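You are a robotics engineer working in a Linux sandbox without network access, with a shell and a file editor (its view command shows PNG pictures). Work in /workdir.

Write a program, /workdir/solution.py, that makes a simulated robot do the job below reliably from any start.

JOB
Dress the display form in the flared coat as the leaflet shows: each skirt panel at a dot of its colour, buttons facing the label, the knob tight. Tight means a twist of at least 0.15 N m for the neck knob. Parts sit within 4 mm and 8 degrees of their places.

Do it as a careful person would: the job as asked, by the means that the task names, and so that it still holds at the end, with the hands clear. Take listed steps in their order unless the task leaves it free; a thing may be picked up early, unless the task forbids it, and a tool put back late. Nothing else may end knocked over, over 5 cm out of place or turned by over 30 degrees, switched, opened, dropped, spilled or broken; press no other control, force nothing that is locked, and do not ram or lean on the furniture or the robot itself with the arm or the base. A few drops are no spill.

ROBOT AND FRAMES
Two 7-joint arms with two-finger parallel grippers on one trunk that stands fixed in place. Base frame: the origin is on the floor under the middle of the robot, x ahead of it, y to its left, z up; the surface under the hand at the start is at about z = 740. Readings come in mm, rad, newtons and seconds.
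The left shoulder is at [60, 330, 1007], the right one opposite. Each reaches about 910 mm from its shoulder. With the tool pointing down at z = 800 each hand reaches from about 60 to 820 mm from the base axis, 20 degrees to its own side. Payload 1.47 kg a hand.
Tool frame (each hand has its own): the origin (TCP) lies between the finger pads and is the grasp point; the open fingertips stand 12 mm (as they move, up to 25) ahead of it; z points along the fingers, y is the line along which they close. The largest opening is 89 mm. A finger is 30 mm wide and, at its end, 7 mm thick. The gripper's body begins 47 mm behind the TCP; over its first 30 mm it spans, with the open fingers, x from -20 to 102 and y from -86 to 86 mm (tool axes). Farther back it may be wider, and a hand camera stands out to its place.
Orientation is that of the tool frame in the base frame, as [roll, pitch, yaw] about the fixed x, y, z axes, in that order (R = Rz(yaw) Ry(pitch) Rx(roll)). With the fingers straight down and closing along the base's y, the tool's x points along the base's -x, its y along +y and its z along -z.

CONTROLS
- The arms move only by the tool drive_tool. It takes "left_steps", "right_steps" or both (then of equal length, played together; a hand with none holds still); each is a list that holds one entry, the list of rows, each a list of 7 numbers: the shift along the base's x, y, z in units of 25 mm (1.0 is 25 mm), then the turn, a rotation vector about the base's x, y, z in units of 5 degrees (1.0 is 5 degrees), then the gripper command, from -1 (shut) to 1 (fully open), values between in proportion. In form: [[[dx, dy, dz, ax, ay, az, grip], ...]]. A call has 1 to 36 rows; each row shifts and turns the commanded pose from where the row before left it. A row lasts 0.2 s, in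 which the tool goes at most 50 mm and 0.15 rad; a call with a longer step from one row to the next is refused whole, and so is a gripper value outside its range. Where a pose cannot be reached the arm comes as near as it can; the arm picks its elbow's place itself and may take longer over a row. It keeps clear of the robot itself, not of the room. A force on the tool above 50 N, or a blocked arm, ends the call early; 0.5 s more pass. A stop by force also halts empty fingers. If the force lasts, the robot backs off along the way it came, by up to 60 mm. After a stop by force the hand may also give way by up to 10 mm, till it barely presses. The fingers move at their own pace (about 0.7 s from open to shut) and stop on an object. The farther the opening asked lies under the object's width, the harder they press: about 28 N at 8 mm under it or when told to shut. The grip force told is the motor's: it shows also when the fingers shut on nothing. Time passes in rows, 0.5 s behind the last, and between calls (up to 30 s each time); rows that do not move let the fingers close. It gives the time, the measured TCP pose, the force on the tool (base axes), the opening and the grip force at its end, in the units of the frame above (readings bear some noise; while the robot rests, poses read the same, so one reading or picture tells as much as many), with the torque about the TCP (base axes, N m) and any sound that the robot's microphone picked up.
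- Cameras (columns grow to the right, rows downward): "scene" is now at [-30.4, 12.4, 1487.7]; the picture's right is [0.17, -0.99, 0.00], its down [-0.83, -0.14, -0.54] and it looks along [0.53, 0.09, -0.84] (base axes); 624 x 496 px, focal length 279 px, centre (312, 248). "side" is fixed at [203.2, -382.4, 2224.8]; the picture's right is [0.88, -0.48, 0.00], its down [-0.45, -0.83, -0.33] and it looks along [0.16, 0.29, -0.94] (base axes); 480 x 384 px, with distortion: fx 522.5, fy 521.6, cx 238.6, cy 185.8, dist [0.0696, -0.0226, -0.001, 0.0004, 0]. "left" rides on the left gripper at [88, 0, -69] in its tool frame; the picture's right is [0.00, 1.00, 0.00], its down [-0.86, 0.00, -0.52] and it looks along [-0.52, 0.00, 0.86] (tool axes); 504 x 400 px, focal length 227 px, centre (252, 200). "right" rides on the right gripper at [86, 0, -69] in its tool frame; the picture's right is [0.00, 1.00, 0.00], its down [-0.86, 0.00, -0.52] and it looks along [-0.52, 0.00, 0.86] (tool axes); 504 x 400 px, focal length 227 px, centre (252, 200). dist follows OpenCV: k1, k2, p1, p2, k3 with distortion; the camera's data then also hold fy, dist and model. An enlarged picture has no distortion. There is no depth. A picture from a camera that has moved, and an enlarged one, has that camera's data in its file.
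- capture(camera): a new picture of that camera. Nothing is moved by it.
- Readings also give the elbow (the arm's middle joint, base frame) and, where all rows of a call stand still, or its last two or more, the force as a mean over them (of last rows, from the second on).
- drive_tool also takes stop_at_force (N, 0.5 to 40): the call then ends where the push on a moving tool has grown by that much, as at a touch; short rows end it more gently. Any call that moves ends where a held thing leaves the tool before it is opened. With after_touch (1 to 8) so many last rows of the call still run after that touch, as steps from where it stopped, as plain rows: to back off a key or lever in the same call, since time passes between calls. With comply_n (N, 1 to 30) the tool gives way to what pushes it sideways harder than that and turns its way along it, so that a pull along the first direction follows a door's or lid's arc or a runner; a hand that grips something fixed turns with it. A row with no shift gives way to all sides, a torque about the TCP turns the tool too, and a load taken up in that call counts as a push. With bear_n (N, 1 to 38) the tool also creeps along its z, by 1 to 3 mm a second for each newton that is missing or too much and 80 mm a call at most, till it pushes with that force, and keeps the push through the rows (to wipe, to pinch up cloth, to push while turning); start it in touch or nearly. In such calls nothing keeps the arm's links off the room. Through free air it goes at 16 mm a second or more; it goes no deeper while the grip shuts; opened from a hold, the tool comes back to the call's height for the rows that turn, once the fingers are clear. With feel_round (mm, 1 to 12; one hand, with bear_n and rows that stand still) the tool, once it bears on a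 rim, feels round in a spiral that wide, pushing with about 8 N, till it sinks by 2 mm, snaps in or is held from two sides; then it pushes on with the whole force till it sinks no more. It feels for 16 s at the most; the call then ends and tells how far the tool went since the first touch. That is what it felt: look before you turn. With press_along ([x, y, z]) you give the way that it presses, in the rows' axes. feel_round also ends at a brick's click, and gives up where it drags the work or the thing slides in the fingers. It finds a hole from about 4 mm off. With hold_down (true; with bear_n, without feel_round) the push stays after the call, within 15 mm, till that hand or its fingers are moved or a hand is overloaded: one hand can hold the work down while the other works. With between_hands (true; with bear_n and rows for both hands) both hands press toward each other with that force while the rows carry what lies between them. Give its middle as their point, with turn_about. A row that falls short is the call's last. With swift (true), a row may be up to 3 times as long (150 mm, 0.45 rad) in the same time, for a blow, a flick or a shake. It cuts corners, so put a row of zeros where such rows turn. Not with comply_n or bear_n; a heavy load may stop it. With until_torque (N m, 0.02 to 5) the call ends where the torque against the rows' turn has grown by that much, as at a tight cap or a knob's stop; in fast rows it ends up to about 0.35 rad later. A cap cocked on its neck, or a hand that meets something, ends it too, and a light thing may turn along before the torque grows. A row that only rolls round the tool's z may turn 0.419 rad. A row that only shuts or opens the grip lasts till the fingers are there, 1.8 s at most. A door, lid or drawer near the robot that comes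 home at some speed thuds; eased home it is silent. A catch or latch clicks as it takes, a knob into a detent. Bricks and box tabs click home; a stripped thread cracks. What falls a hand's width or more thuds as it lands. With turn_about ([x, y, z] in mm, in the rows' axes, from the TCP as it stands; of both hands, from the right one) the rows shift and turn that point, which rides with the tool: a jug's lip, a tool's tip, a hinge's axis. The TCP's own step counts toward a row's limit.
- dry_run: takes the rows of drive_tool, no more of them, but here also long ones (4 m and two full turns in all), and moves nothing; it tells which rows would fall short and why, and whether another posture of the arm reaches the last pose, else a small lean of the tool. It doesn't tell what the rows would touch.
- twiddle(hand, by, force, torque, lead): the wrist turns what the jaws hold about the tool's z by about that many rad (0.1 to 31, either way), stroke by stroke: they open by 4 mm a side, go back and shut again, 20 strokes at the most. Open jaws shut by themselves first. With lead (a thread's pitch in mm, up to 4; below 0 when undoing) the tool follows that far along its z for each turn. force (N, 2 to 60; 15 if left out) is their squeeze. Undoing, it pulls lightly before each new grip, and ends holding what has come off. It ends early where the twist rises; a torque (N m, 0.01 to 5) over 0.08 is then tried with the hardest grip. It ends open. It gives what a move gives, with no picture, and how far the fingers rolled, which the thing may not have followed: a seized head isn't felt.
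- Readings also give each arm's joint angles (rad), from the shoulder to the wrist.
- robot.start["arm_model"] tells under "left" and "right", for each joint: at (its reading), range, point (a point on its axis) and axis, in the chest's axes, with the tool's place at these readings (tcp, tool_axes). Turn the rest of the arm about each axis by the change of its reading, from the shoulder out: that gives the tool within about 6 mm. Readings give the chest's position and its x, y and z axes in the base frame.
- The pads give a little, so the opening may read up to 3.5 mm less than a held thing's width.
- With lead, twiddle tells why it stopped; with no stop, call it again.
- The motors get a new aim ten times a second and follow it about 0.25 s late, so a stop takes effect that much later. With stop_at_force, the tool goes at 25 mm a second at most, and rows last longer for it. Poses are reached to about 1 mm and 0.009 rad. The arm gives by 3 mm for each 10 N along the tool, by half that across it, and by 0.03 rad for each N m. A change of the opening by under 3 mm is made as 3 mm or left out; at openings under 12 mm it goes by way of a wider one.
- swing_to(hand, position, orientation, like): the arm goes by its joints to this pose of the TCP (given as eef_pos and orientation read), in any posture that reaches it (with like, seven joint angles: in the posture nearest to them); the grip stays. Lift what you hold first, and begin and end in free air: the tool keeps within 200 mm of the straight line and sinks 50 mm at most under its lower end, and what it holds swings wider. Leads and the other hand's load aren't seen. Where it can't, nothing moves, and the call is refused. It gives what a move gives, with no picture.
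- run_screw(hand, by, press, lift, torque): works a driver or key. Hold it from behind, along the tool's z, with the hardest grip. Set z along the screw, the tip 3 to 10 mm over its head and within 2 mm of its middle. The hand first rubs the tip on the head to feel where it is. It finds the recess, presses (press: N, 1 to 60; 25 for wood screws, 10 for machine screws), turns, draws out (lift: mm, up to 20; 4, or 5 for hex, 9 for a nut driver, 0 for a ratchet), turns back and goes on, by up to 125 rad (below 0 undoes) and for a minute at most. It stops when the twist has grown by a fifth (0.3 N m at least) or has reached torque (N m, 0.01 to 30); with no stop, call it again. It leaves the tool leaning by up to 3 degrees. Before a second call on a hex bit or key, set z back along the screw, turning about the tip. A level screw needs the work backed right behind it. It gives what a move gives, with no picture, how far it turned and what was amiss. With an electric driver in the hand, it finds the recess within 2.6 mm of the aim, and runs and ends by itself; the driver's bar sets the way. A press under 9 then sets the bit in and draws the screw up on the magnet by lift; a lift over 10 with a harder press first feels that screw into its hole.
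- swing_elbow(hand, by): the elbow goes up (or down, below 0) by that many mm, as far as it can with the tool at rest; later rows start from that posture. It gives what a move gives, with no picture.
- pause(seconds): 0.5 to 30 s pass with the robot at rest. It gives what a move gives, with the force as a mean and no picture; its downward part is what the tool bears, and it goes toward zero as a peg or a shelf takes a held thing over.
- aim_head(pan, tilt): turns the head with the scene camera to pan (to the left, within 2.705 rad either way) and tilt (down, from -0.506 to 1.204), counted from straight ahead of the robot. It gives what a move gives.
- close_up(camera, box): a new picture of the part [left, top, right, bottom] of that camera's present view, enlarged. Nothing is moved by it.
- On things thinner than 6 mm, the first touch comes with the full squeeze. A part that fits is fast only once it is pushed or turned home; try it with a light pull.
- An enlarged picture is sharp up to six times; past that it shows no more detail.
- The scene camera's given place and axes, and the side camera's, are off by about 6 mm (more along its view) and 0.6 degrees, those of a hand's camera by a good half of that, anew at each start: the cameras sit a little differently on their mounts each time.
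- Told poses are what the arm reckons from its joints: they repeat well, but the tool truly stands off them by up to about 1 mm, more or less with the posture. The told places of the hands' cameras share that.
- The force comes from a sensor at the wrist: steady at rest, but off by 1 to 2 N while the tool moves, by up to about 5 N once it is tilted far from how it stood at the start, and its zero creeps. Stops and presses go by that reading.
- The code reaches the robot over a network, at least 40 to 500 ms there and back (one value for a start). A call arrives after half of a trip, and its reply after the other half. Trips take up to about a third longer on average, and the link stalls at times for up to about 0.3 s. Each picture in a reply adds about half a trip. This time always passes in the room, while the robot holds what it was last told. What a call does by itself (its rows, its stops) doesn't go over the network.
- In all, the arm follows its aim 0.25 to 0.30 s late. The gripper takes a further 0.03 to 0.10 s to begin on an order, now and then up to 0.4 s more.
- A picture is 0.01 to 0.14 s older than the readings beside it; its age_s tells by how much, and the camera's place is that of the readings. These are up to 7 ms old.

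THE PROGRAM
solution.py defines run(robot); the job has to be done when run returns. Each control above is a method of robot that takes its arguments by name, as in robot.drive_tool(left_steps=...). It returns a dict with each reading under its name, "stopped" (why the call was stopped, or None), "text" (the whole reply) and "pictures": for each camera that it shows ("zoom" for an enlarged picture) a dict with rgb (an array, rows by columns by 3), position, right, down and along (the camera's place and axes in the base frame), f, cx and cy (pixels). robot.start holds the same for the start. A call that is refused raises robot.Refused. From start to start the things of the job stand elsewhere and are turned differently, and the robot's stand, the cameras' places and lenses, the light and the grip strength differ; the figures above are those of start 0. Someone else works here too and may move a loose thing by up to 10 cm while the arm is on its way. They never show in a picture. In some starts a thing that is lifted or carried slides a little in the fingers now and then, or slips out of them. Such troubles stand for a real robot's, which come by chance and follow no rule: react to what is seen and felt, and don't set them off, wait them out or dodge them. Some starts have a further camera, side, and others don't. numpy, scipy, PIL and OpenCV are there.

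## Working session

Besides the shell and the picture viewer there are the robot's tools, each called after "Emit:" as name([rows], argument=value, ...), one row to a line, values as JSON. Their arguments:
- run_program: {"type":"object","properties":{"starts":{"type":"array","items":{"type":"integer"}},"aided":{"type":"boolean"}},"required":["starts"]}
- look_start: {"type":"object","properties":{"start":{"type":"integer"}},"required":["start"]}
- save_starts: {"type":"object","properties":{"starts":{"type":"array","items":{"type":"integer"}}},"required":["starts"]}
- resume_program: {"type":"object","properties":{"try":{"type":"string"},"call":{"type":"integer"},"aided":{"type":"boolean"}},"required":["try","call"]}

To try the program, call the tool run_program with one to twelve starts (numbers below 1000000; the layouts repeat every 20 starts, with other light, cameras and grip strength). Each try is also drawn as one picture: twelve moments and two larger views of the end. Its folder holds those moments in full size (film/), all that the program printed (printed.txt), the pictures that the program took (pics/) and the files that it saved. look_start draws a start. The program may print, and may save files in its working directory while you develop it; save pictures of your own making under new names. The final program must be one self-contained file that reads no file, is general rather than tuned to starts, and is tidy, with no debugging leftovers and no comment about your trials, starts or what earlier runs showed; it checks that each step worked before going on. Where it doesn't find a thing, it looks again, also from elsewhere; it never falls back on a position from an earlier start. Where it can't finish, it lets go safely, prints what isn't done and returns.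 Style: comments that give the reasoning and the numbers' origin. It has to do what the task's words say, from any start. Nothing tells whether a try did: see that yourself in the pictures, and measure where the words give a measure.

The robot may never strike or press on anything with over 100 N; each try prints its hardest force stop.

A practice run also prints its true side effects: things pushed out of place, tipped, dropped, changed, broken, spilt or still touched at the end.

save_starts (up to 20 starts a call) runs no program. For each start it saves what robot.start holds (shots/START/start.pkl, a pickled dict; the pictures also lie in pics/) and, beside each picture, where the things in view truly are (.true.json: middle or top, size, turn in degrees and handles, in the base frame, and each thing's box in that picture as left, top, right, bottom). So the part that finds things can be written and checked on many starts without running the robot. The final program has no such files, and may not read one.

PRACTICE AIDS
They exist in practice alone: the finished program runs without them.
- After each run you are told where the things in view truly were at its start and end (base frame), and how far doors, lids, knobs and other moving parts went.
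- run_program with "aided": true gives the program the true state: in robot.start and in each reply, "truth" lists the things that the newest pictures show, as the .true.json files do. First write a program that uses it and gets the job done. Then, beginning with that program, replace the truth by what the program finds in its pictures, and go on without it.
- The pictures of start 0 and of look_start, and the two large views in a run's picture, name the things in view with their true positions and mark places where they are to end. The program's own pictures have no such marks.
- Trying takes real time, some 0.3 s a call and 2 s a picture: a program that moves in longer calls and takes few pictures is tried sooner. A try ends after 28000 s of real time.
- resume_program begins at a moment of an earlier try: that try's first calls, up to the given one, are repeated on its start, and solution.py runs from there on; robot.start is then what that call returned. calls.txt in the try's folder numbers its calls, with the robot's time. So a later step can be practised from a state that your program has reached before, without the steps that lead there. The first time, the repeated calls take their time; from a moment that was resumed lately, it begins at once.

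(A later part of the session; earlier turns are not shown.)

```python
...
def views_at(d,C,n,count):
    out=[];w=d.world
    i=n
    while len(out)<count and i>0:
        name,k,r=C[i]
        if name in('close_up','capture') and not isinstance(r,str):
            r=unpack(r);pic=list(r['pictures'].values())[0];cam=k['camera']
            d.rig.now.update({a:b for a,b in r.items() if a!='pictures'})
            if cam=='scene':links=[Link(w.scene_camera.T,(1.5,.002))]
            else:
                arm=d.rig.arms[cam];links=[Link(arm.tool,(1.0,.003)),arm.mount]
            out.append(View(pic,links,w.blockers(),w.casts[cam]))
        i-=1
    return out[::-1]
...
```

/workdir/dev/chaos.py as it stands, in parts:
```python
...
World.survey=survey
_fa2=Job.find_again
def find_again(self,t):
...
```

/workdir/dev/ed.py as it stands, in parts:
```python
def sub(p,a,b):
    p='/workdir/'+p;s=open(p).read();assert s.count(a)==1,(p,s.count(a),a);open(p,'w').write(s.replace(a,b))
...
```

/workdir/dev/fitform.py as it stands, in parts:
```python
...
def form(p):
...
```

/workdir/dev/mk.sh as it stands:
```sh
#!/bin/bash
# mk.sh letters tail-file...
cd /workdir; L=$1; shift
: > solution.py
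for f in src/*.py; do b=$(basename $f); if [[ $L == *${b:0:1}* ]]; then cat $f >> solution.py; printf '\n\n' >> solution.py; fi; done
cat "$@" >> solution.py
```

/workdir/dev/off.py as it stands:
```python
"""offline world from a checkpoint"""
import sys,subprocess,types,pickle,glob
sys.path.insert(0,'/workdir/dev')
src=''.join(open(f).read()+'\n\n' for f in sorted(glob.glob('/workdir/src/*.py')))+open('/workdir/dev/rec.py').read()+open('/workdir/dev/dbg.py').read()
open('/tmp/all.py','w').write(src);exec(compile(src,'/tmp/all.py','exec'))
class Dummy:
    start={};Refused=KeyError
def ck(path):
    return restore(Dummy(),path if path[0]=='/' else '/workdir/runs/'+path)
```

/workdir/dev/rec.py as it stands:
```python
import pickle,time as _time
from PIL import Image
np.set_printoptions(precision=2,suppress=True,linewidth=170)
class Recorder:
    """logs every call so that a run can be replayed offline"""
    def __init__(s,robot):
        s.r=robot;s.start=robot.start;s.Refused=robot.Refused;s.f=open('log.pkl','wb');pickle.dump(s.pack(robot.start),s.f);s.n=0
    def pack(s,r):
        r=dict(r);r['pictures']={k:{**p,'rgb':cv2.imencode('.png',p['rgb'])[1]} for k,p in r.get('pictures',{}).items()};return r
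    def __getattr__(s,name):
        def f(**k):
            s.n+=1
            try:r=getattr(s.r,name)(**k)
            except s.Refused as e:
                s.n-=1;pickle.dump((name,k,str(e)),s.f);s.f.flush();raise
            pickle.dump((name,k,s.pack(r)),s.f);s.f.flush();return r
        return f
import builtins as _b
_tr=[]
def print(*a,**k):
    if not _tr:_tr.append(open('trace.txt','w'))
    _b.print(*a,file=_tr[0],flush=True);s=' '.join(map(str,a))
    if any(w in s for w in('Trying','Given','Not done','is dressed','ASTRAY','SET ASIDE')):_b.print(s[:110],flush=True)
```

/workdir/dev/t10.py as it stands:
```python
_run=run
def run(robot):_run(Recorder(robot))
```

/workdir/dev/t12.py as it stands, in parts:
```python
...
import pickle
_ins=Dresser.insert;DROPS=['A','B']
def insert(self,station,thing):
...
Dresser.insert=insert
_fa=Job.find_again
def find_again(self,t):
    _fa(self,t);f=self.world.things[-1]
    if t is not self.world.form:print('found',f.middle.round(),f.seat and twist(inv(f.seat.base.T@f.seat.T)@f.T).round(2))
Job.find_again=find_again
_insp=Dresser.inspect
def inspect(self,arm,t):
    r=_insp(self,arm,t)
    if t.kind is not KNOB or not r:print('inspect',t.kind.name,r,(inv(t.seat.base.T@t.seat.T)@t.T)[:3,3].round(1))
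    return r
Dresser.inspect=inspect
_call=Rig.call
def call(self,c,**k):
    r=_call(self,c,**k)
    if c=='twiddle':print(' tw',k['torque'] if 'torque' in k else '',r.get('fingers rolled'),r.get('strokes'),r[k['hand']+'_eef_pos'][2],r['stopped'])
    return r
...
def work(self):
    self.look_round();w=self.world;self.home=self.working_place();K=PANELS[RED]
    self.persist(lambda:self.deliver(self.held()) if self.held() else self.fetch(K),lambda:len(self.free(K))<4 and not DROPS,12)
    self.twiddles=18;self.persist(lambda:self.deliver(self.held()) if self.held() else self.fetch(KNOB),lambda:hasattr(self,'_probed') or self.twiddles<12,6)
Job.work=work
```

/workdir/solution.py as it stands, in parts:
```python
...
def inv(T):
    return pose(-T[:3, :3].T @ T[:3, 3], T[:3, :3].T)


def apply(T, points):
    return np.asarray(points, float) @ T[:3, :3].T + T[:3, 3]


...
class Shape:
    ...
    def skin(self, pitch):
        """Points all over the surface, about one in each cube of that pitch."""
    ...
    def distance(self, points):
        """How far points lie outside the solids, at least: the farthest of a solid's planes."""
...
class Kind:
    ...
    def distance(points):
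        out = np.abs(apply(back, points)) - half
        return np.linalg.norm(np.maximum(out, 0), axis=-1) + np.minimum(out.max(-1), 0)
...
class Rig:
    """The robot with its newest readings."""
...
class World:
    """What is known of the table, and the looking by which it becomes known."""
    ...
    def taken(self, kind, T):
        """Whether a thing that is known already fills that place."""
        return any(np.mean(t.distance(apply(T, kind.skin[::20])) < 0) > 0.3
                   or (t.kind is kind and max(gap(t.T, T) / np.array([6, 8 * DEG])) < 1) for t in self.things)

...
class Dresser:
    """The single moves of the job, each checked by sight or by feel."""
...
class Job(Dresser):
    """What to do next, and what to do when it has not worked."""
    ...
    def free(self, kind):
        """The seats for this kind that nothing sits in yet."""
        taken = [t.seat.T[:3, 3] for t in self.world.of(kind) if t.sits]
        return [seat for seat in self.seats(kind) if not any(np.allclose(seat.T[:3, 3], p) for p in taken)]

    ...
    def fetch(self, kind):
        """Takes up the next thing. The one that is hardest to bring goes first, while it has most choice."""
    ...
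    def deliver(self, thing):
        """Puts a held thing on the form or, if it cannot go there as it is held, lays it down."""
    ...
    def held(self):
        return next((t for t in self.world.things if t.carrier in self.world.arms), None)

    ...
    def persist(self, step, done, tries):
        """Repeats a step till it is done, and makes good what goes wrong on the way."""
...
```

```bash
cd /workdir; sed -n 1,417p src/d_arm.py
```

```text
# ---------------------------------------------------------------------------------------------
# The arms: kinematics, clearance and motion
# ---------------------------------------------------------------------------------------------

def block(T, half):
    """An obstacle, given as its distance from points: a box about the pose T."""
    back = inv(T)

    def distance(points):
        out = np.abs(apply(back, points)) - half
        return np.linalg.norm(np.maximum(out, 0), axis=-1) + np.minimum(out.max(-1), 0)
    return distance


def column(T, r0, r1, height):
    """An obstacle: a cone or cylinder that stands on the pose T."""
    back, slope = inv(T), height / np.hypot(height, r0 - r1)

    def distance(points):
        p = apply(back, points)
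        side = (np.hypot(p[..., 0], p[..., 1]) - np.interp(p[..., 2], (0, height), (r0, r1))) * slope
        end = np.maximum(-p[..., 2], p[..., 2] - height)
        return np.hypot(np.maximum(side, 0), np.maximum(end, 0)) + np.minimum(np.maximum(side, end), 0)
    return distance


def clearance(balls, obstacles):
    """The least gap between balls (..., n, 4: centre and radius) and the obstacles."""
    least = np.full(balls.shape[:-2], 500.0)
    for distance in obstacles:
        least = np.minimum(least, (distance(balls[..., :3]) - balls[..., 3]).min(-1))
    return least


def ball_gap(a, b):
    d = np.linalg.norm(a[..., :, None, :3] - b[..., None, :, :3], axis=-1)
    return (d - a[..., :, None, 3] - b[..., None, :, 3]).min((-1, -2))


def carried(balls, R, p):
    """The balls, turned and shifted by each of these rotations and shifts."""
    centres = np.einsum("...ij,nj->...ni", R, balls[:, :3]) + p[..., None, :]
    return np.concatenate([centres, np.broadcast_to(balls[:, 3:], centres.shape[:-1] + (1,))], -1)


def placed(balls, T):
    return carried(balls, T[..., :3, :3], T[..., :3, 3])


def about(axis, angle):
    """Rotations about the y (1) or the z (2) axis for an array of angles."""
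    i, j = (axis + 1) % 3, (axis + 2) % 3
    R = np.zeros(np.shape(angle) + (3, 3))
    R[..., axis, axis] = 1
    R[..., i, i] = R[..., j, j] = np.cos(angle)
    R[..., j, i], R[..., i, j] = np.sin(angle), -np.sin(angle)
    return R


OPEN = 89.0     # the gripper's largest opening


def tip(width):
    """How far the fingertips stand ahead of the TCP. They ride on 55 mm cranks, which gives the
    12 mm (open) to 25 mm of the robot's description."""
    return np.sqrt(55.0 ** 2 - (width / 2 - 9.0) ** 2) - 30.0


def hand_balls(width):
    """Balls that cover the gripper and its camera, in the tool's axes, drawn from pictures of it.
    Those at the fingers are small, since the fingers work close to things."""
    end = tip(width)
    out, back = (np.interp(width, (0, 45, OPEN), v) for v in ((42, 60, 76), (44, 51, 66)))     # the knuckles
    balls = [(0, 0, -140, 44), (93, 0, -82, 25), (70, 0, -96, 14), (50, 0, -110, 16), (24, 0, -60, 15),
             (45, 0, -68, 18)]
    for s in (-1, 1):
        y = s * width / 2
        balls += [(0, s * 18, -112, 39), (0, s * 26, -86, 30), (0, s * 10, -66, 23), (0, s * 31, -66, 23),
                  (-43, s * 8, -90, 20), (-43, s * 8, -110, 20), (0, s * out, -back, 15),
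                  (0, s * (24 + out / 2), -back - 11, 14), (0, y + s * 27, end - 62, 15), (0, y + s * 11, end - 49, 15)]
        balls += [(x, y + s * 9, end - d, 6.5) for x in (-4, 4) for d in (14, 24, 34)]
        balls += [(x, y + s * 3.8, end - d, 3.9) for x in (-11.8, -6, 0, 6, 11.8) for d in (3.8, 10, 18, 27, 37)]
    return np.array(balls, float)


class Arm:
    """One arm. The robot does not keep it clear of the room, so its postures are chosen here."""

    # The links at zero joint angles, as the arm model in robot.start gives them: shoulder to elbow,
    # elbow to wrist, wrist to TCP. The odd joints turn about z, the even ones about y.
    UPPER, FORE, HAND = np.array([[52.5, 0, 293], [-77.5, 0, 342.5], [-76, 0, 247]])
    FLIP = np.diag([-1.0, -1, 1])
    # Either arm waits out to its side, pointing down, clear of the other's work and of the head's sight.
    REST = np.array([-1.25, -0.2, 0, 1.75, 0, 1.6, 0])
    # Balls that cover the right arm's links, drawn from pictures; the left arm is its mirror image.
    BALLS = [np.array(b, float) for b in (
        [(0, -30, 100, 80), (0, 0, 170, 62), (25, 0, 235, 60), (52, 0, 293, 62)],
        [(0, -75, 0, 58), (-45, -60, 50, 60), (-77, -20, 110, 58), (-77, 0, 170, 52)],
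        [(0, -5, -140, 50), (0, -42, -100, 42), (0, -70, -50, 38), (0, -60, 0, 46)],
        [(0, -5, 0, 48), (0, 18, 0, 44), (-40, 0, 5, 46), (-76, 0, 0, 46), (-76, 0, 35, 46), (-76, 0, 70, 43)])]

    def __init__(self, rig, name):
        self.rig, self.name = rig, name
        model = rig.now["arm_model"][name]
        self.side = 1 if name == "left" else -1
        self.shoulder = np.add(rig.now["chest position"], model["point"][0])
        self.limits = np.array(model["range"]).T
        self.limits[1, 3] = 2.9         # folded farther, the forearm comes too near the arm's own base
        self.signs = np.where(np.arange(7) % 2, 1.0, np.sign(model["axis"][0][2]))
        self.order = OPEN               # the opening last asked for
        self.load = np.zeros((0, 4))    # balls round what the hand holds, in the tool's axes
        self.aim = self.tool            # the pose last asked for
        self.barred = []                # postures that it has failed to reach
        self._links = [Link(np.eye(4))]
        self.told_mount = inv(self.tool) @ camera_pose(rig.now["pictures"][name])
        self.mount = Link(self.told_mount)      # where its camera sits on the tool

    def reading(self, what):
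        return np.array(self.rig.now[f"{self.name}_{what}"], float)

    @property
    def tool(self):
        return pose(self.reading("eef_pos"), Rotation.from_euler("xyz", self.reading("orientation")).as_matrix())

    @property
    def links(self):
        """The tool's pose for fits: it truly stands off the told one by about 0.5 mm and 0.1 degree."""
        if max(gap(self._links[0].prior, self.tool) * np.array([1, 200])) > 0.15:
            self._links = [Link(self.tool, (0.5, 0.0015))]
        return self._links

    @property
    def q(self):
        return self.reading("joint angles")

    @property
    def width(self):
        return float(self.reading("width"))

    @property
    def holds(self):
        """Grips are asked for 9 mm under a thing's width, so empty fingers close farther than this."""
        return self.width >= self.order + 3

    @property
    def other(self):
        return self.rig.arms["right" if self.name == "left" else "left"]

    # --- kinematics

    def frames(self, q):
        """For postures (..., 7): the axes after each joint, and elbow, wrist, TCP and tool axes."""
        q, R = np.asarray(q) * self.signs, [np.eye(3)]
        for j in range(7):
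            R.append(R[-1] @ about(1 if j % 2 else 2, q[..., j]))
        elbow = self.shoulder + R[3] @ self.UPPER
        wrist = elbow + R[4] @ self.FORE
        return R, elbow, wrist, wrist + R[6] @ self.HAND, R[7] @ self.FLIP

    def tool_at(self, q):
        return pose(*self.frames(q)[3:])

    def postures(self, T, step=0.025):
        """All postures that reach T. The last joint is stepped through its range. That fixes the
        wrist, its distance gives the elbow's angle, and the forearm has to be square to joint 6."""
        q7 = np.arange(*self.limits[:, 6], step)
        R6 = T[:3, :3] @ self.FLIP @ about(2, -q7)
        wrist = T[:3, 3] - R6 @ self.HAND - self.shoulder
        a, b, d = np.linalg.norm(self.UPPER), np.linalg.norm(self.FORE), np.linalg.norm(wrist, axis=1)
        bend = (d * d - a * a - b * b) / (2 * a * b)
        q7, R6, wrist, d, bend = (v[np.abs(bend) < 1] for v in (q7, R6, wrist, d, bend))
        q4 = np.arccos(bend) + np.arctan2(*self.UPPER[::2]) - np.arctan2(*self.FORE[::2])
        line = (about(1, -q4) @ self.UPPER + self.FORE) / d[:, None]
        u, axis6 = unit(wrist), R6[:, :, 1]
        part = np.sum(u * axis6, 1)
        across = unit(axis6 - part[:, None] * u)
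        cos = -line[:, 2] * part / (line[:, 0] * np.sqrt(1.000001 - part ** 2))
        found = []
        for way in (1, -1):
            m = cos[:, None] * across + way * np.sqrt(np.clip(1 - cos * cos, 0, 1))[:, None] * np.cross(u, across)
            z4, x4 = line[:, 2:] * u + line[:, :1] * m, line[:, :1] * u - line[:, 2:] * m
            R4 = np.stack([x4, np.cross(z4, x4), z4], -1)
            R3, M = R4 @ about(1, -q4), np.swapaxes(R4, 1, 2) @ R6
            for s in (1, -1):
                q = self.signs * np.column_stack([
                    np.arctan2(s * R3[:, 1, 2], s * R3[:, 0, 2]), s * np.arccos(np.clip(R3[:, 2, 2], -1, 1)),
                    np.arctan2(s * R3[:, 2, 1], -s * R3[:, 2, 0]), q4, np.arctan2(-M[:, 0, 1], M[:, 1, 1]),
                    np.arctan2(-M[:, 2, 0], M[:, 2, 2]), q7])
                found.append(q[(np.abs(cos) <= 1) & (self.slack(q) > 0.06)])
        return np.concatenate(found)

    def may_reach(self, T):
        """A quick first test: the wrist lies on a circle round the tool's axis, the arm spans 649 mm."""
        p = apply(inv(T), self.shoulder)
        return np.hypot(np.hypot(p[0], p[1]) + self.HAND[0], p[2] + self.HAND[2]) < 649

    def slack(self, q):
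        """How far the joint that is nearest to a limit is from it."""
        return np.minimum(q - self.limits[0], self.limits[1] - q).min(-1)

    def link_balls(self, q):
        R, elbow, wrist, _, _ = self.frames(q)
        bases = (np.broadcast_to(self.shoulder, elbow.shape), elbow, wrist, wrist)
        return np.concatenate([carried(b * [1, -self.side, 1, 1], R[3 + i], bases[i])
                               for i, b in enumerate(self.BALLS)], -2)

    def balls(self):
        """The whole arm as it stands, drawn large enough to fill the gaps between the links' balls."""
        shoulder = [(*(self.shoulder + z * Z), 95) for z in (-150, -75, 0, 50)]
        return np.vstack([shoulder, self.link_balls(self.q) + (0, 0, 0, 14), placed(hand_balls(self.width), self.tool)])

    def rough_balls(self, q):
        """The links and four balls for the hand: enough to keep the robot clear of itself."""
        hand = np.array([(0, 0, -110, 58), (88, 0, -69, 24), (0, 48, -35, 52), (0, -48, -35, 52)], float)
        _, _, _, p, R = self.frames(q)
        return np.concatenate([self.link_balls(q), carried(hand, R, p)], -2)

    def room_for_links(self, q, obstacles, other):
        """The least gap between the links and the room, or within the robot, for postures (n, 7), with the
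        other arm in the posture other. The robot's own guard keeps the two arms' balls 85 mm apart."""
        balls = self.rough_balls(q)
        trunk = [column(pose(self.shoulder - 300 * Z), 75, 90, 370)]
        mast = [column(shift(-45, 0, 700), 55, 55, 900), column(shift(-30, 0, 1400), 130, 130, 250)]
        return np.min([clearance(balls[:, :-4], obstacles), clearance(balls, mast), clearance(balls[:, 8:], trunk) - 25,
                       ball_gap(balls[:, -4:], balls[:, :11]), ball_gap(balls[:, 12:], balls[:, :3]),
                       ball_gap(balls, self.other.rough_balls(other)) - 85], 0)

    def best_postures(self, T, obstacles, near=None, other=None, count=1):
        """The most comfortable clear postures at T with their costs: far from the joints' limits and
        from singular postures, the elbow up, and not far from the posture near."""
        q = self.postures(T)
        for barred in self.barred:
            q = q[np.abs(q - barred).max(1) > 0.5]
        if not len(q):
            return []
        R, elbow, wrist, p, _ = self.frames(q)
        cost = (12 * np.clip(0.35 - self.slack(q), 0, 1) + 5 * np.clip(0.85 - q[:, 3], 0, 1)
                + np.clip(1150 - elbow[:, 2], 0, 500) / 120 + np.clip(200 - self.side * elbow[:, 1], 0, 500) / 100)
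        if near is not None:
            cost += 0.25 * np.abs(q - near).sum(1)
        order = np.argsort(cost)
        order = np.r_[order[:24:2], order[24::max(1, len(q) // 30)]]
        q, cost = q[order], cost[order]
        joints = np.stack([R[j + 1][order][:, :, 1 if j % 2 else 2] for j in range(7)], 1)
        pivots = np.stack([np.broadcast_to(self.shoulder, (len(q), 3))] * 3
                          + [elbow[order], wrist[order], wrist[order], p[order]], 1)
        jacobian = np.concatenate([np.cross(joints, T[:3, 3] - pivots) / 300, joints], -1)
        room = self.room_for_links(q, obstacles, self.other.q if other is None else other)
        cost += 25 * np.clip(0.15 - np.linalg.svd(jacobian, compute_uv=False)[:, -1], 0, 1)
        cost += np.clip(45 - room, 0, 45) / 15
        chosen = []
        for i in np.argsort(cost):
            if room[i] > 10 and all(np.abs(q[i] - c).max() > 0.7 for c, _ in chosen) and len(chosen) < count:
                chosen.append((q[i], cost[i]))
        return chosen

    def follow(self, q, path, obstacles, other):
        """The posture in which straight moves from q through these poses end, or None if they can't."""
        for T in path:
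            start = self.tool_at(q)
            distance, angle = gap(start, T)
            n = int(max(distance / 50, angle / 0.3)) + 1
            for i in range(1, n + 1):
                options = self.postures(between(start, T, i / n), 0.015)
                if not len(options):
                    return None
                moved = np.linalg.norm(options - q, axis=1)
                q = options[moved.argmin()]
                if moved.min() > 0.75 or self.room_for_links(q[None], obstacles, other)[0] < 6:
                    return None
        return q

    # --- motion

    def room(self, q, obstacles):
        """The least gap for the whole arm and its load. The robot guards against itself as well, so
        less room is asked for there."""
        _, _, _, p, R = self.frames(q)
        hand = carried(np.vstack([hand_balls(self.width), self.load]), R, p)
        return np.min([clearance(hand, obstacles), clearance(self.link_balls(q), obstacles),
                       self.room_for_links(q, [], self.other.q) + 15], 0)

    def strays(self, *route):
        """How far the TCP leaves the box between the ends of a route of postures. What slips out of the
        hand should fall a short way, and onto the table, so this is kept small."""
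        p = self.frames(np.vstack([np.linspace(a, b, 12) for a, b in zip(route, route[1:])]))[3]
        return np.linalg.norm(p - np.clip(p, np.minimum(p[0], p[-1]), np.maximum(p[0], p[-1])), axis=1).max()

    def route(self, goal, obstacles, seed=0):
        """Postures that lead from here to the goal with 25 mm to spare (14 if need be), except near the
        ends, or None. Postures above the ends, and then some picked at random between them, are joined
        to those that can be reached from either end."""
        ends, rng = np.array([self.q, goal]), np.random.default_rng(seed)
        margins, spare = self.room(ends, obstacles) - 3, 25

        def clear(a, b):
            # Each joint's lever on the hand (mm) sets the steps, so that no point moves over 22 mm in one.
            q = np.linspace(a, b, int(np.abs(b - a) @ [700, 700, 500, 550, 300, 320, 110] / 22) + 3)
            needed = np.minimum((margins + 20 * np.abs(q[:, None] - ends).sum(2)).min(1), spare)
            return all(np.all(self.room(q[k::3], obstacles) >= needed[k::3]) for k in (1, 0, 2))

        trees, best, least = [[[end]] for end in ends], None, np.inf
        if clear(*ends):
            best, least = list(ends), self.strays(*ends)
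        above = [self.follow(end, [shift(z=rise) @ self.tool_at(end)], [], self.other.q)
                 for rise in (60, 130, 220) for end in ends]
        anchors = [q for q in above if q is not None] + list(ends)
        for i in range(1000):
            if best and (not len(self.load) or least < 40 + i / 3):
                break
            spare = 25 if i < 200 else 14
            a, b = rng.choice(anchors, 2)
            via = a + rng.uniform(-0.1, 1.1) * (b - a) + rng.normal(size=7) * min(0.1 + i / 600, 1.0)
            if i % 200 < len(anchors) - 2:
                via = anchors[i % 200]
            elif i % 3 == 2:
                via = trees[i % 2][rng.integers(len(trees[i % 2]))][-1] + 0.3 * rng.normal(size=7)
            if (self.slack(via) < 0.06 or via[3] < 0.6 or self.strays(ends[0], via, goal) > least
                    or self.room(via[None], obstacles) < spare):
                continue
            halves = []
            for tree in trees:
                nearest = min(tree, key=lambda way: np.abs(way[-1] - via).sum())
                for way in tree[:1] + [nearest] * (nearest is not tree[0]):
                    if clear(way[-1], via):
                        halves.append(way)
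                        tree.append(way + [via])
                        break
            if len(halves) == 2 and self.strays(*(route := halves[0] + [via] + halves[1][::-1])) < least:
                best, least = route, self.strays(*route)
        return best and best[1:]

    def swing(self, goal, obstacles):
        """Goes to a posture along a clear route. Where a leg on the way is refused or ends in another
        posture, a new route is planned from there."""
        for seed in range(3):
            if np.abs(goal - self.q).max() < 0.01:
                return
            route = self.route(goal, obstacles, seed)
            if route is None:
                break
            if all(self._leg(q) for q in route[:-1]):
                if self._leg(goal):
                    return
                break
        self.barred.append(goal)
        raise Failed(f"there is no clear way for the {self.name} arm")

    def _leg(self, q, halvings=5):
        """swing_to chooses its own way once the joints' straight way strays or sinks too far, so a leg
        is halved till it stays well inside those bounds, and also where swing_to refuses it."""
        start, T = self.q, self.tool_at(q)
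        p = self.frames(np.linspace(start, q, 15))[3]
        strays = np.linalg.norm(p - np.linspace(p[0], p[-1], 15), axis=1).max()
        if strays < 110 and p[:, 2].min() > min(p[0, 2], p[-1, 2]) - 25:
            try:
                reply = self.rig.call("swing_to", hand=self.name, position=T[:3, 3].tolist(), like=q.tolist(),
                                      orientation=Rotation.from_matrix(T[:3, :3]).as_euler("xyz").tolist())
                self.aim = self.tool if reply["stopped"] else T
                if reply["stopped"]:
                    raise Failed(f"the {self.name} arm's swing ended early: {reply['stopped']}")
                return np.abs(self.q - q).max() < 0.7
            except self.rig.robot.Refused:
                if np.abs(q - start).max() < 0.3 or not halvings:       # so short a leg is as good as straight
                    return self.move(T) and gap(self.tool, T)[0] < 6
        return halvings > 0 and self._leg((start + q) / 2, halvings - 1) and self._leg(q, halvings - 1)

    def drive(self, steps, **options):
        """Plays steps (shift in mm, rotation vector in rad) at the opening last asked for. Tells
        whether they ran to their end."""
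        rows = [[*(s[:3] / 25), *(s[3:] / (5 * DEG)), 2 * self.order / OPEN - 1] for s in steps]
        for i in range(0, len(rows), 36):       # the most that one call takes
            batch = {f"{self.name}_steps": [np.array(rows[i:i + 36]).tolist()]}
            if self.rig.call("drive_tool", **batch, **options)["stopped"]:
                self.aim = self.tool
                return False
        return True

    def move(self, *path, speed=100.0, trim=False, **options):
        """Straight moves through these poses at about so many mm a second. The robot adds each row to
        its last aim, not to where the tool is; trim makes up for what the tool has lagged behind."""
        here, steps = self.aim, []
        if trim or max(gap(here, self.tool) * np.array([1, 100])) > 2.5:
            here = self.tool
        for T in path:
            step = np.r_[T[:3, 3] - here[:3, 3], rotvec(T[:3, :3] @ here[:3, :3].T)]
            # A row lasts 0.2 s. A turn counts as the way of a point 200 mm off, which keeps it under the rows' limit.
            n = int(max(np.linalg.norm(step[:3]), 200 * np.linalg.norm(step[3:])) / (0.2 * speed)) + 1
            steps += [step / n] * n
            self.aim = pose(self.aim[:3, 3] + step[:3], spin(step[3:]) @ self.aim[:3, :3])
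            here = T
        if max(gap(self.aim, here) * np.array([1, 100])) > 2.5:
            self.aim = here
        return self.drive(steps, **options)

    def grip(self, width):
        if width != self.order:
            self.order = float(np.clip(width, 0, OPEN))
            self.drive([np.zeros(6)])
        return self.width


def camera_pose(picture):
    return pose(picture["position"], axes(picture["along"], picture["right"]))


class Rig:
    """The robot with its newest readings."""

    def __init__(self, robot):
        self.robot, self.now = robot, dict(robot.start)
        self.arms = {name: Arm(self, name) for name in HANDS}

    def call(self, control, **arguments):
        reply = getattr(self.robot, control)(**arguments)
        self.now.update(reply)
        return reply
```

```bash
cd /workdir; python3 - <<'E'
s=open('/tmp/ghost.py').read()
s=s.replace("""            d.rig.now.update({a:b for a,b in r.items() if a!='pictures'})
""","""            for _,_,rr in C[max(0,i-12):i+1]:d.rig.now.update({a:b for a,b in rr.items() if a!='pictures'})
""")
open('/tmp/ghost.py','w').write(s)
E
timeout 570 python3 /tmp/ghost.py 036_start141 036_start145 036_start147 2>&1 | tail -30; rm -f trace.txt o0*.jpg
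```

```text
036_start141 | cream panel | [139, 9] near 0.18 free 0.36 off 1.4 | [173, 9] near 0.24 free 0.23 off 0.7
036_start141 | cream panel | [329, 49] near 0.20 free 0.30 off 1.6 | [23, 49] near 0.35 free 0.38 off 0.8
036_start141 | cream panel | [277, 246] near 0.30 free 0.36 off 0.5 | [45, 246] near 0.32 free 0.49 off 1.5
036_start141 | cream panel | [40, 262] near 0.36 free 0.61 off 1.4 | [305, 263] near 0.32 free 0.31 off 0.6
036_start141 | cream panel | [16, 143] near 0.13 free 0.36 off 0.7 | [367, 151] near 0.28 free 0.35 off 0.9
036_start141 | belt | [109, 69] near 0.00 free 0.00 off 2.2 | [115, 69] near 0.00 free 0.00 off 0.4
036_start141 | collar | [69, 48] near 0.02 free 0.04 off 1.2 | [88, 48] near 0.02 free 0.02 off 0.6
036_start145 | cream panel | [39, 42] near 0.40 free 0.42 off 0.7 | [233, 42] near 0.31 free 0.37 off 0.8
036_start145 | cream panel | [260, 39] near 0.28 free 0.31 off 0.6 | [39, 39] near 0.30 free 0.67 off 1.4
036_start145 | cream panel | [287, 277] near 0.23 free 0.33 off 1.4 | [15, 278] near 0.30 free 0.36 off 0.6
036_start145 | cream panel | [137, 321] near 0.37 free 0.49 off 1.5 | [150, 322] near 0.35 free 0.43 off 1.4
036_start145 | cream panel | [14, 296] near 0.29 free 0.48 off 0.3 | [309, 299] near 0.26 free 0.36 off 1.3
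036_start145 | belt | [83, 102] near 0.00 free 0.00 off 0.4 | [87, 108] near 0.00 free 0.00 off 0.6
036_start145 | collar | [72, 76] near 0.02 free 0.04 off 0.3 | [68, 76] near 0.02 free 0.03 off 0.3
036_start147 | cream panel | [42, 36] near 0.27 free 0.49 off 1.4 | [271, 36] near 0.28 free 0.34 off 0.8
036_start147 | cream panel | [269, 33] near 0.31 free 0.33 off 0.8 | [38, 33] near 0.31 free 0.60 off 1.8
036_start147 | cream panel | [316, 179] near 0.35 free 0.34 off 1.0 | [15, 183] near 0.37 free 0.40 off 0.6
036_start147 | cream panel | [150, 247] near 0.33 free 0.27 off 1.2 | [152, 247] near 0.32 free 0.43 off 1.9
036_start147 | cream panel | [18, 235] near 0.37 free 0.52 off 1.0 | [309, 235] near 0.35 free 0.38 off 1.3
036_start147 | belt | [90, 81] near 0.00 free 0.00 off 0.6 | [86, 85] near 0.00 free 0.01 off 0.7
036_start147 | collar | [72, 62] near 0.02 free 0.03 off 0.3 | [70, 62] near 0.03 free 0.03 off 0.6
```

```bash
cd /workdir; python3 - <<'E'
exec(open('/workdir/dev/ed.py').read())
sub(E,'''        """Whether a thing that is known already fills that place."""
        return any(np.mean(t.distance(apply(T, kind.skin[::20])) < 0) > 0.3
''','''        """Whether a thing that is known already fills that place. Parts lie right on the form, so a fit
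        may reach a little way into that."""
        return any(np.mean(t.distance(apply(T, kind.skin[::20])) < (-4 if t is self.form else 0)) > 0.3
''')
s=open('dev/t12.py').read()
s=s.replace("""    self.persist(lambda:self.deliver(self.held()) if self.held() else self.fetch(K),lambda:len(self.free(K))<4 and not DROPS,12)
""","""    try:self.persist(lambda:self.deliver(self.held()) if self.held() else self.fetch(K),lambda:len(self.free(K))<4 and not DROPS,12)
    except Failed as e:print('Given up',e)
""").replace("DROPS=['A','B']","DROPS=['B','B']").replace("len(self.free(K))<4 and not DROPS","len(self.free(K))<5 and not DROPS")
s=s.replace("_fa=Job.find_again","_fa2=Job.find_again").replace("    _fa(self,t);f=","    _fa2(self,t);f=").replace("_insp=Dresser.inspect","_insp2=Dresser.inspect").replace("r=_insp(self","r=_insp2(self").replace("_call=Rig.call","_call2=Rig.call").replace("r=_call(self","r=_call2(self")
s+='''
_tk=World.taken
def taken(self,kind,T):
    r=_tk(self,kind,T)
    if self.upset and self.form and np.linalg.norm((apply(T,kind.middle)-self.form.middle)[:2])<80:
        d=self.form.distance(apply(T,kind.skin[::20]));print('  taken',r,apply(inv(self.form.T)@T,kind.middle).round(),np.mean(d<0).round(2),np.mean(d<-4).round(2))
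    return r
World.taken=taken
'''
open('dev/t12.py','w').write(s)
E
cat dev/ed.py; dev/mk.sh abcdefgh dev/rec.py dev/dbg.py dev/t10.py dev/t12.py; python3 -c "import ast;ast.parse(open('solution.py').read())"
```

```text
def sub(p,a,b):
    p='/workdir/'+p;s=open(p).read();assert s.count(a)==1,(p,s.count(a),a);open(p,'w').write(s.replace(a,b))
def cut(p,a,b,new):
    p='/workdir/'+p;s=open(p).read();i=s.index(a);j=s.index(b,i) if b else len(s);open(p,'w').write(s[:i]+new+s[j:])
A,B,C,D,E,F,G,H=['src/'+n+'.py' for n in 'a_geometry b_vision c_parts d_arm e_world f_plan g_job h_job'.split()]
```

Emit:
run_program(starts=[49,185,127])

```text
start 49: the program ran to its end; ended at 775 s after 290 calls; force stops 0; side effects: none; picture: runs/047_start49/film.png
truly, at the start (base frame, mm): skirt panel middle [458.0, 273.0, 755.0], turned 180.0 degrees; skirt panel middle [524.0, 273.0, 755.0], turned 180.0 degrees; skirt panel middle [590.0, 273.0, 755.0], turned 180.0 degrees; skirt panel middle [656.0, 273.0, 755.0], turned 180.0 degrees; skirt panel middle [722.0, 273.0, 755.0], turned 180.0 degrees; skirt panel middle [458.0, -153.0, 755.0], turned 0.0 degrees; skirt panel middle [524.0, -153.0, 755.0], turned 0.0 degrees; skirt panel middle [590.0, -153.0, 755.0], turned 0.0 degrees; skirt panel middle [656.0, -153.0, 755.0], turned 0.0 degrees; skirt panel middle [722.0, -153.0, 755.0], turned 0.0 degrees; coat sleeve middle [670.0, 457.0, 816.0], turned 90.0 degrees; coat sleeve middle [670.0, 393.0, 816.0], turned -90.0 degrees; waist belt middle [756.0, -389.0, 752.0], turned -99.0 degrees; coat bodice middle [837.0, 369.0, 767.0], turned -99.0 degrees; stand collar middle [505.0, -385.0, 753.0], turned -98.0 degrees; neck disc middle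 [527.0, -305.0, 753.0], turned -50.0 degrees
truly, at the end (base frame, mm): skirt panel middle [560.0, 59.0, 830.0], turned -91.0 degrees; skirt panel middle [524.0, 273.0, 755.0], turned 180.0 degrees; skirt panel middle [590.0, 273.0, 755.0], turned 180.0 degrees; skirt panel middle [656.0, 273.0, 755.0], turned 180.0 degrees; skirt panel middle [595.0, 108.0, 830.0], turned -163.0 degrees; skirt panel middle [458.0, -153.0, 755.0], turned 0.0 degrees; skirt panel middle [524.0, -153.0, 755.0], turned 0.0 degrees; skirt panel middle [590.0, -153.0, 755.0], turned 0.0 degrees; skirt panel middle [656.0, -153.0, 755.0], turned 0.0 degrees; skirt panel middle [722.0, -153.0, 755.0], turned 0.0 degrees; coat sleeve middle [670.0, 456.0, 815.0], turned 90.0 degrees; coat sleeve middle [670.0, 394.0, 815.0], turned -90.0 degrees; waist belt middle [757.0, -389.0, 752.0], turned -99.0 degrees; coat bodice middle [837.0, 369.0, 767.0], turned -99.0 degrees; stand collar middle [505.0, -385.0, 753.0], turned -98.0 degrees; neck disc middle [527.0, -305.0, 753.0], turned -50.0 degrees
[64 172s] ASTRAY form [610.  59. 885.] None
[65 172s] ASTRAY red panel [588. 130. 852.] left
[109 308s] ASTRAY red panel [654. 269. 766.] None
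[140 376s] ASTRAY form [610.  59. 885.] None
[141 376s] ASTRAY red panel [586. 135. 858.] left
Not done: 4 x red panel, 5 x cream panel, 1 x belt, 1 x bodice, 2 x sleeve, 1 x collar, 1 x neck disc.

start 185: the program ran to its end; ended at 1069 s after 259 calls; force stops 0; side effects: none; picture: runs/047_start185/film.png
truly, at the start (base frame, mm): skirt panel middle [358.0, 273.0, 755.0], turned 180.0 degrees; skirt panel middle [424.0, 273.0, 755.0], turned 180.0 degrees; skirt panel middle [490.0, 273.0, 755.0], turned 180.0 degrees; skirt panel middle [556.0, 273.0, 755.0], turned 180.0 degrees; skirt panel middle [622.0, 273.0, 755.0], turned 180.0 degrees; skirt panel middle [358.0, -153.0, 755.0], turned 0.0 degrees; skirt panel middle [424.0, -153.0, 755.0], turned 0.0 degrees; skirt panel middle [490.0, -153.0, 755.0], turned 0.0 degrees; skirt panel middle [556.0, -153.0, 755.0], turned 0.0 degrees; skirt panel middle [622.0, -153.0, 755.0], turned 0.0 degrees; coat sleeve middle [570.0, 457.0, 816.0], turned 90.0 degrees; coat sleeve middle [570.0, 393.0, 816.0], turned -90.0 degrees; waist belt middle [320.0, -16.0, 755.0], turned 135.0 degrees; coat bodice middle [415.0, 542.0, 790.0], turned 107.0 degrees; stand collar middle [507.0, -297.0, 755.0], turned -64.0 degrees; neck disc middle [487.0, -385.0, 751.0], turned -158.0 degrees
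truly, at the end (base frame, mm): skirt panel middle [358.0, 273.0, 755.0], turned 180.0 degrees; skirt panel middle [459.0, 63.0, 838.0], turned -91.0 degrees; skirt panel middle [490.0, 273.0, 755.0], turned 180.0 degrees; skirt panel middle [556.0, 273.0, 755.0], turned 180.0 degrees; skirt panel middle [622.0, 273.0, 755.0], turned 180.0 degrees; skirt panel middle [358.0, -153.0, 755.0], turned 0.0 degrees; skirt panel middle [424.0, -153.0, 755.0], turned 0.0 degrees; skirt panel middle [490.0, -153.0, 755.0], turned 0.0 degrees; skirt panel middle [556.0, -153.0, 755.0], turned 0.0 degrees; skirt panel middle [622.0, -153.0, 755.0], turned 0.0 degrees; coat sleeve middle [570.0, 456.0, 815.0], turned 90.0 degrees; coat sleeve middle [570.0, 394.0, 815.0], turned -90.0 degrees; waist belt middle [320.0, -16.0, 755.0], turned 135.0 degrees; coat bodice middle [415.0, 542.0, 790.0], turned 107.0 degrees; stand collar middle [507.0, -297.0, 755.0], turned -64.0 degrees; neck disc middle [487.0, -386.0, 751.0], turned -158.0 degrees
[62 178s] ASTRAY form [510.  60. 884.] None
[63 178s] ASTRAY red panel [436.  61. 852.] left
Given up the red panel is not to be found again
[143 398s] ASTRAY knob [ 603. -343.  801.] right
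Not done: 5 x red panel, 5 x cream panel, 1 x belt, 1 x bodice, 2 x sleeve, 1 x collar, 1 x neck disc.

start 127: the program ran to its end; ended at 1281 s after 258 calls; force stops 0; side effects: none; picture: runs/047_start127/film.png
truly, at the start (base frame, mm): skirt panel middle [308.0, 273.0, 755.0], turned 180.0 degrees; skirt panel middle [374.0, 273.0, 755.0], turned 180.0 degrees; skirt panel middle [440.0, 273.0, 755.0], turned 180.0 degrees; skirt panel middle [506.0, 273.0, 755.0], turned 180.0 degrees; skirt panel middle [572.0, 273.0, 755.0], turned 180.0 degrees; skirt panel middle [308.0, -153.0, 755.0], turned 0.0 degrees; skirt panel middle [374.0, -153.0, 755.0], turned 0.0 degrees; skirt panel middle [440.0, -153.0, 755.0], turned 0.0 degrees; skirt panel middle [506.0, -153.0, 755.0], turned 0.0 degrees; skirt panel middle [572.0, -153.0, 755.0], turned 0.0 degrees; coat sleeve middle [520.0, 457.0, 816.0], turned 90.0 degrees; coat sleeve middle [520.0, 393.0, 816.0], turned -90.0 degrees; waist belt middle [284.0, -331.0, 755.0], turned -40.0 degrees; coat bodice middle [407.0, 532.0, 794.0], turned -56.0 degrees; stand collar middle [361.0, -321.0, 755.0], turned -11.0 degrees; neck disc middle [464.0, -350.0, 753.0], turned 174.0 degrees
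truly, at the end (base frame, mm): skirt panel middle [308.0, 273.0, 755.0], turned 180.0 degrees; skirt panel middle [374.0, 273.0, 755.0], turned 180.0 degrees; skirt panel middle [502.0, 90.0, 830.0], turned 125.0 degrees; skirt panel middle [506.0, 273.0, 755.0], turned 180.0 degrees; skirt panel middle [572.0, 273.0, 755.0], turned 180.0 degrees; skirt panel middle [308.0, -153.0, 755.0], turned 0.0 degrees; skirt panel middle [374.0, -153.0, 755.0], turned 0.0 degrees; skirt panel middle [440.0, -153.0, 755.0], turned 0.0 degrees; skirt panel middle [506.0, -153.0, 755.0], turned 0.0 degrees; skirt panel middle [572.0, -153.0, 755.0], turned 0.0 degrees; coat sleeve middle [520.0, 456.0, 815.0], turned 90.0 degrees; coat sleeve middle [520.0, 393.0, 815.0], turned -90.0 degrees; waist belt middle [284.0, -331.0, 755.0], turned -40.0 degrees; coat bodice middle [407.0, 533.0, 794.0], turned -55.0 degrees; stand collar middle [361.0, -321.0, 755.0], turned -11.0 degrees; neck disc middle [464.0, -350.0, 753.0], turned 174.0 degrees
[57 162s] ASTRAY form [460.  60. 884.] None
[58 162s] ASTRAY red panel [520. 102. 852.] left
Given up the red panel is not to be found again
Not done: 5 x red panel, 5 x cream panel, 1 x belt, 1 x bodice, 2 x sleeve, 1 x collar, 1 x neck disc.
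```

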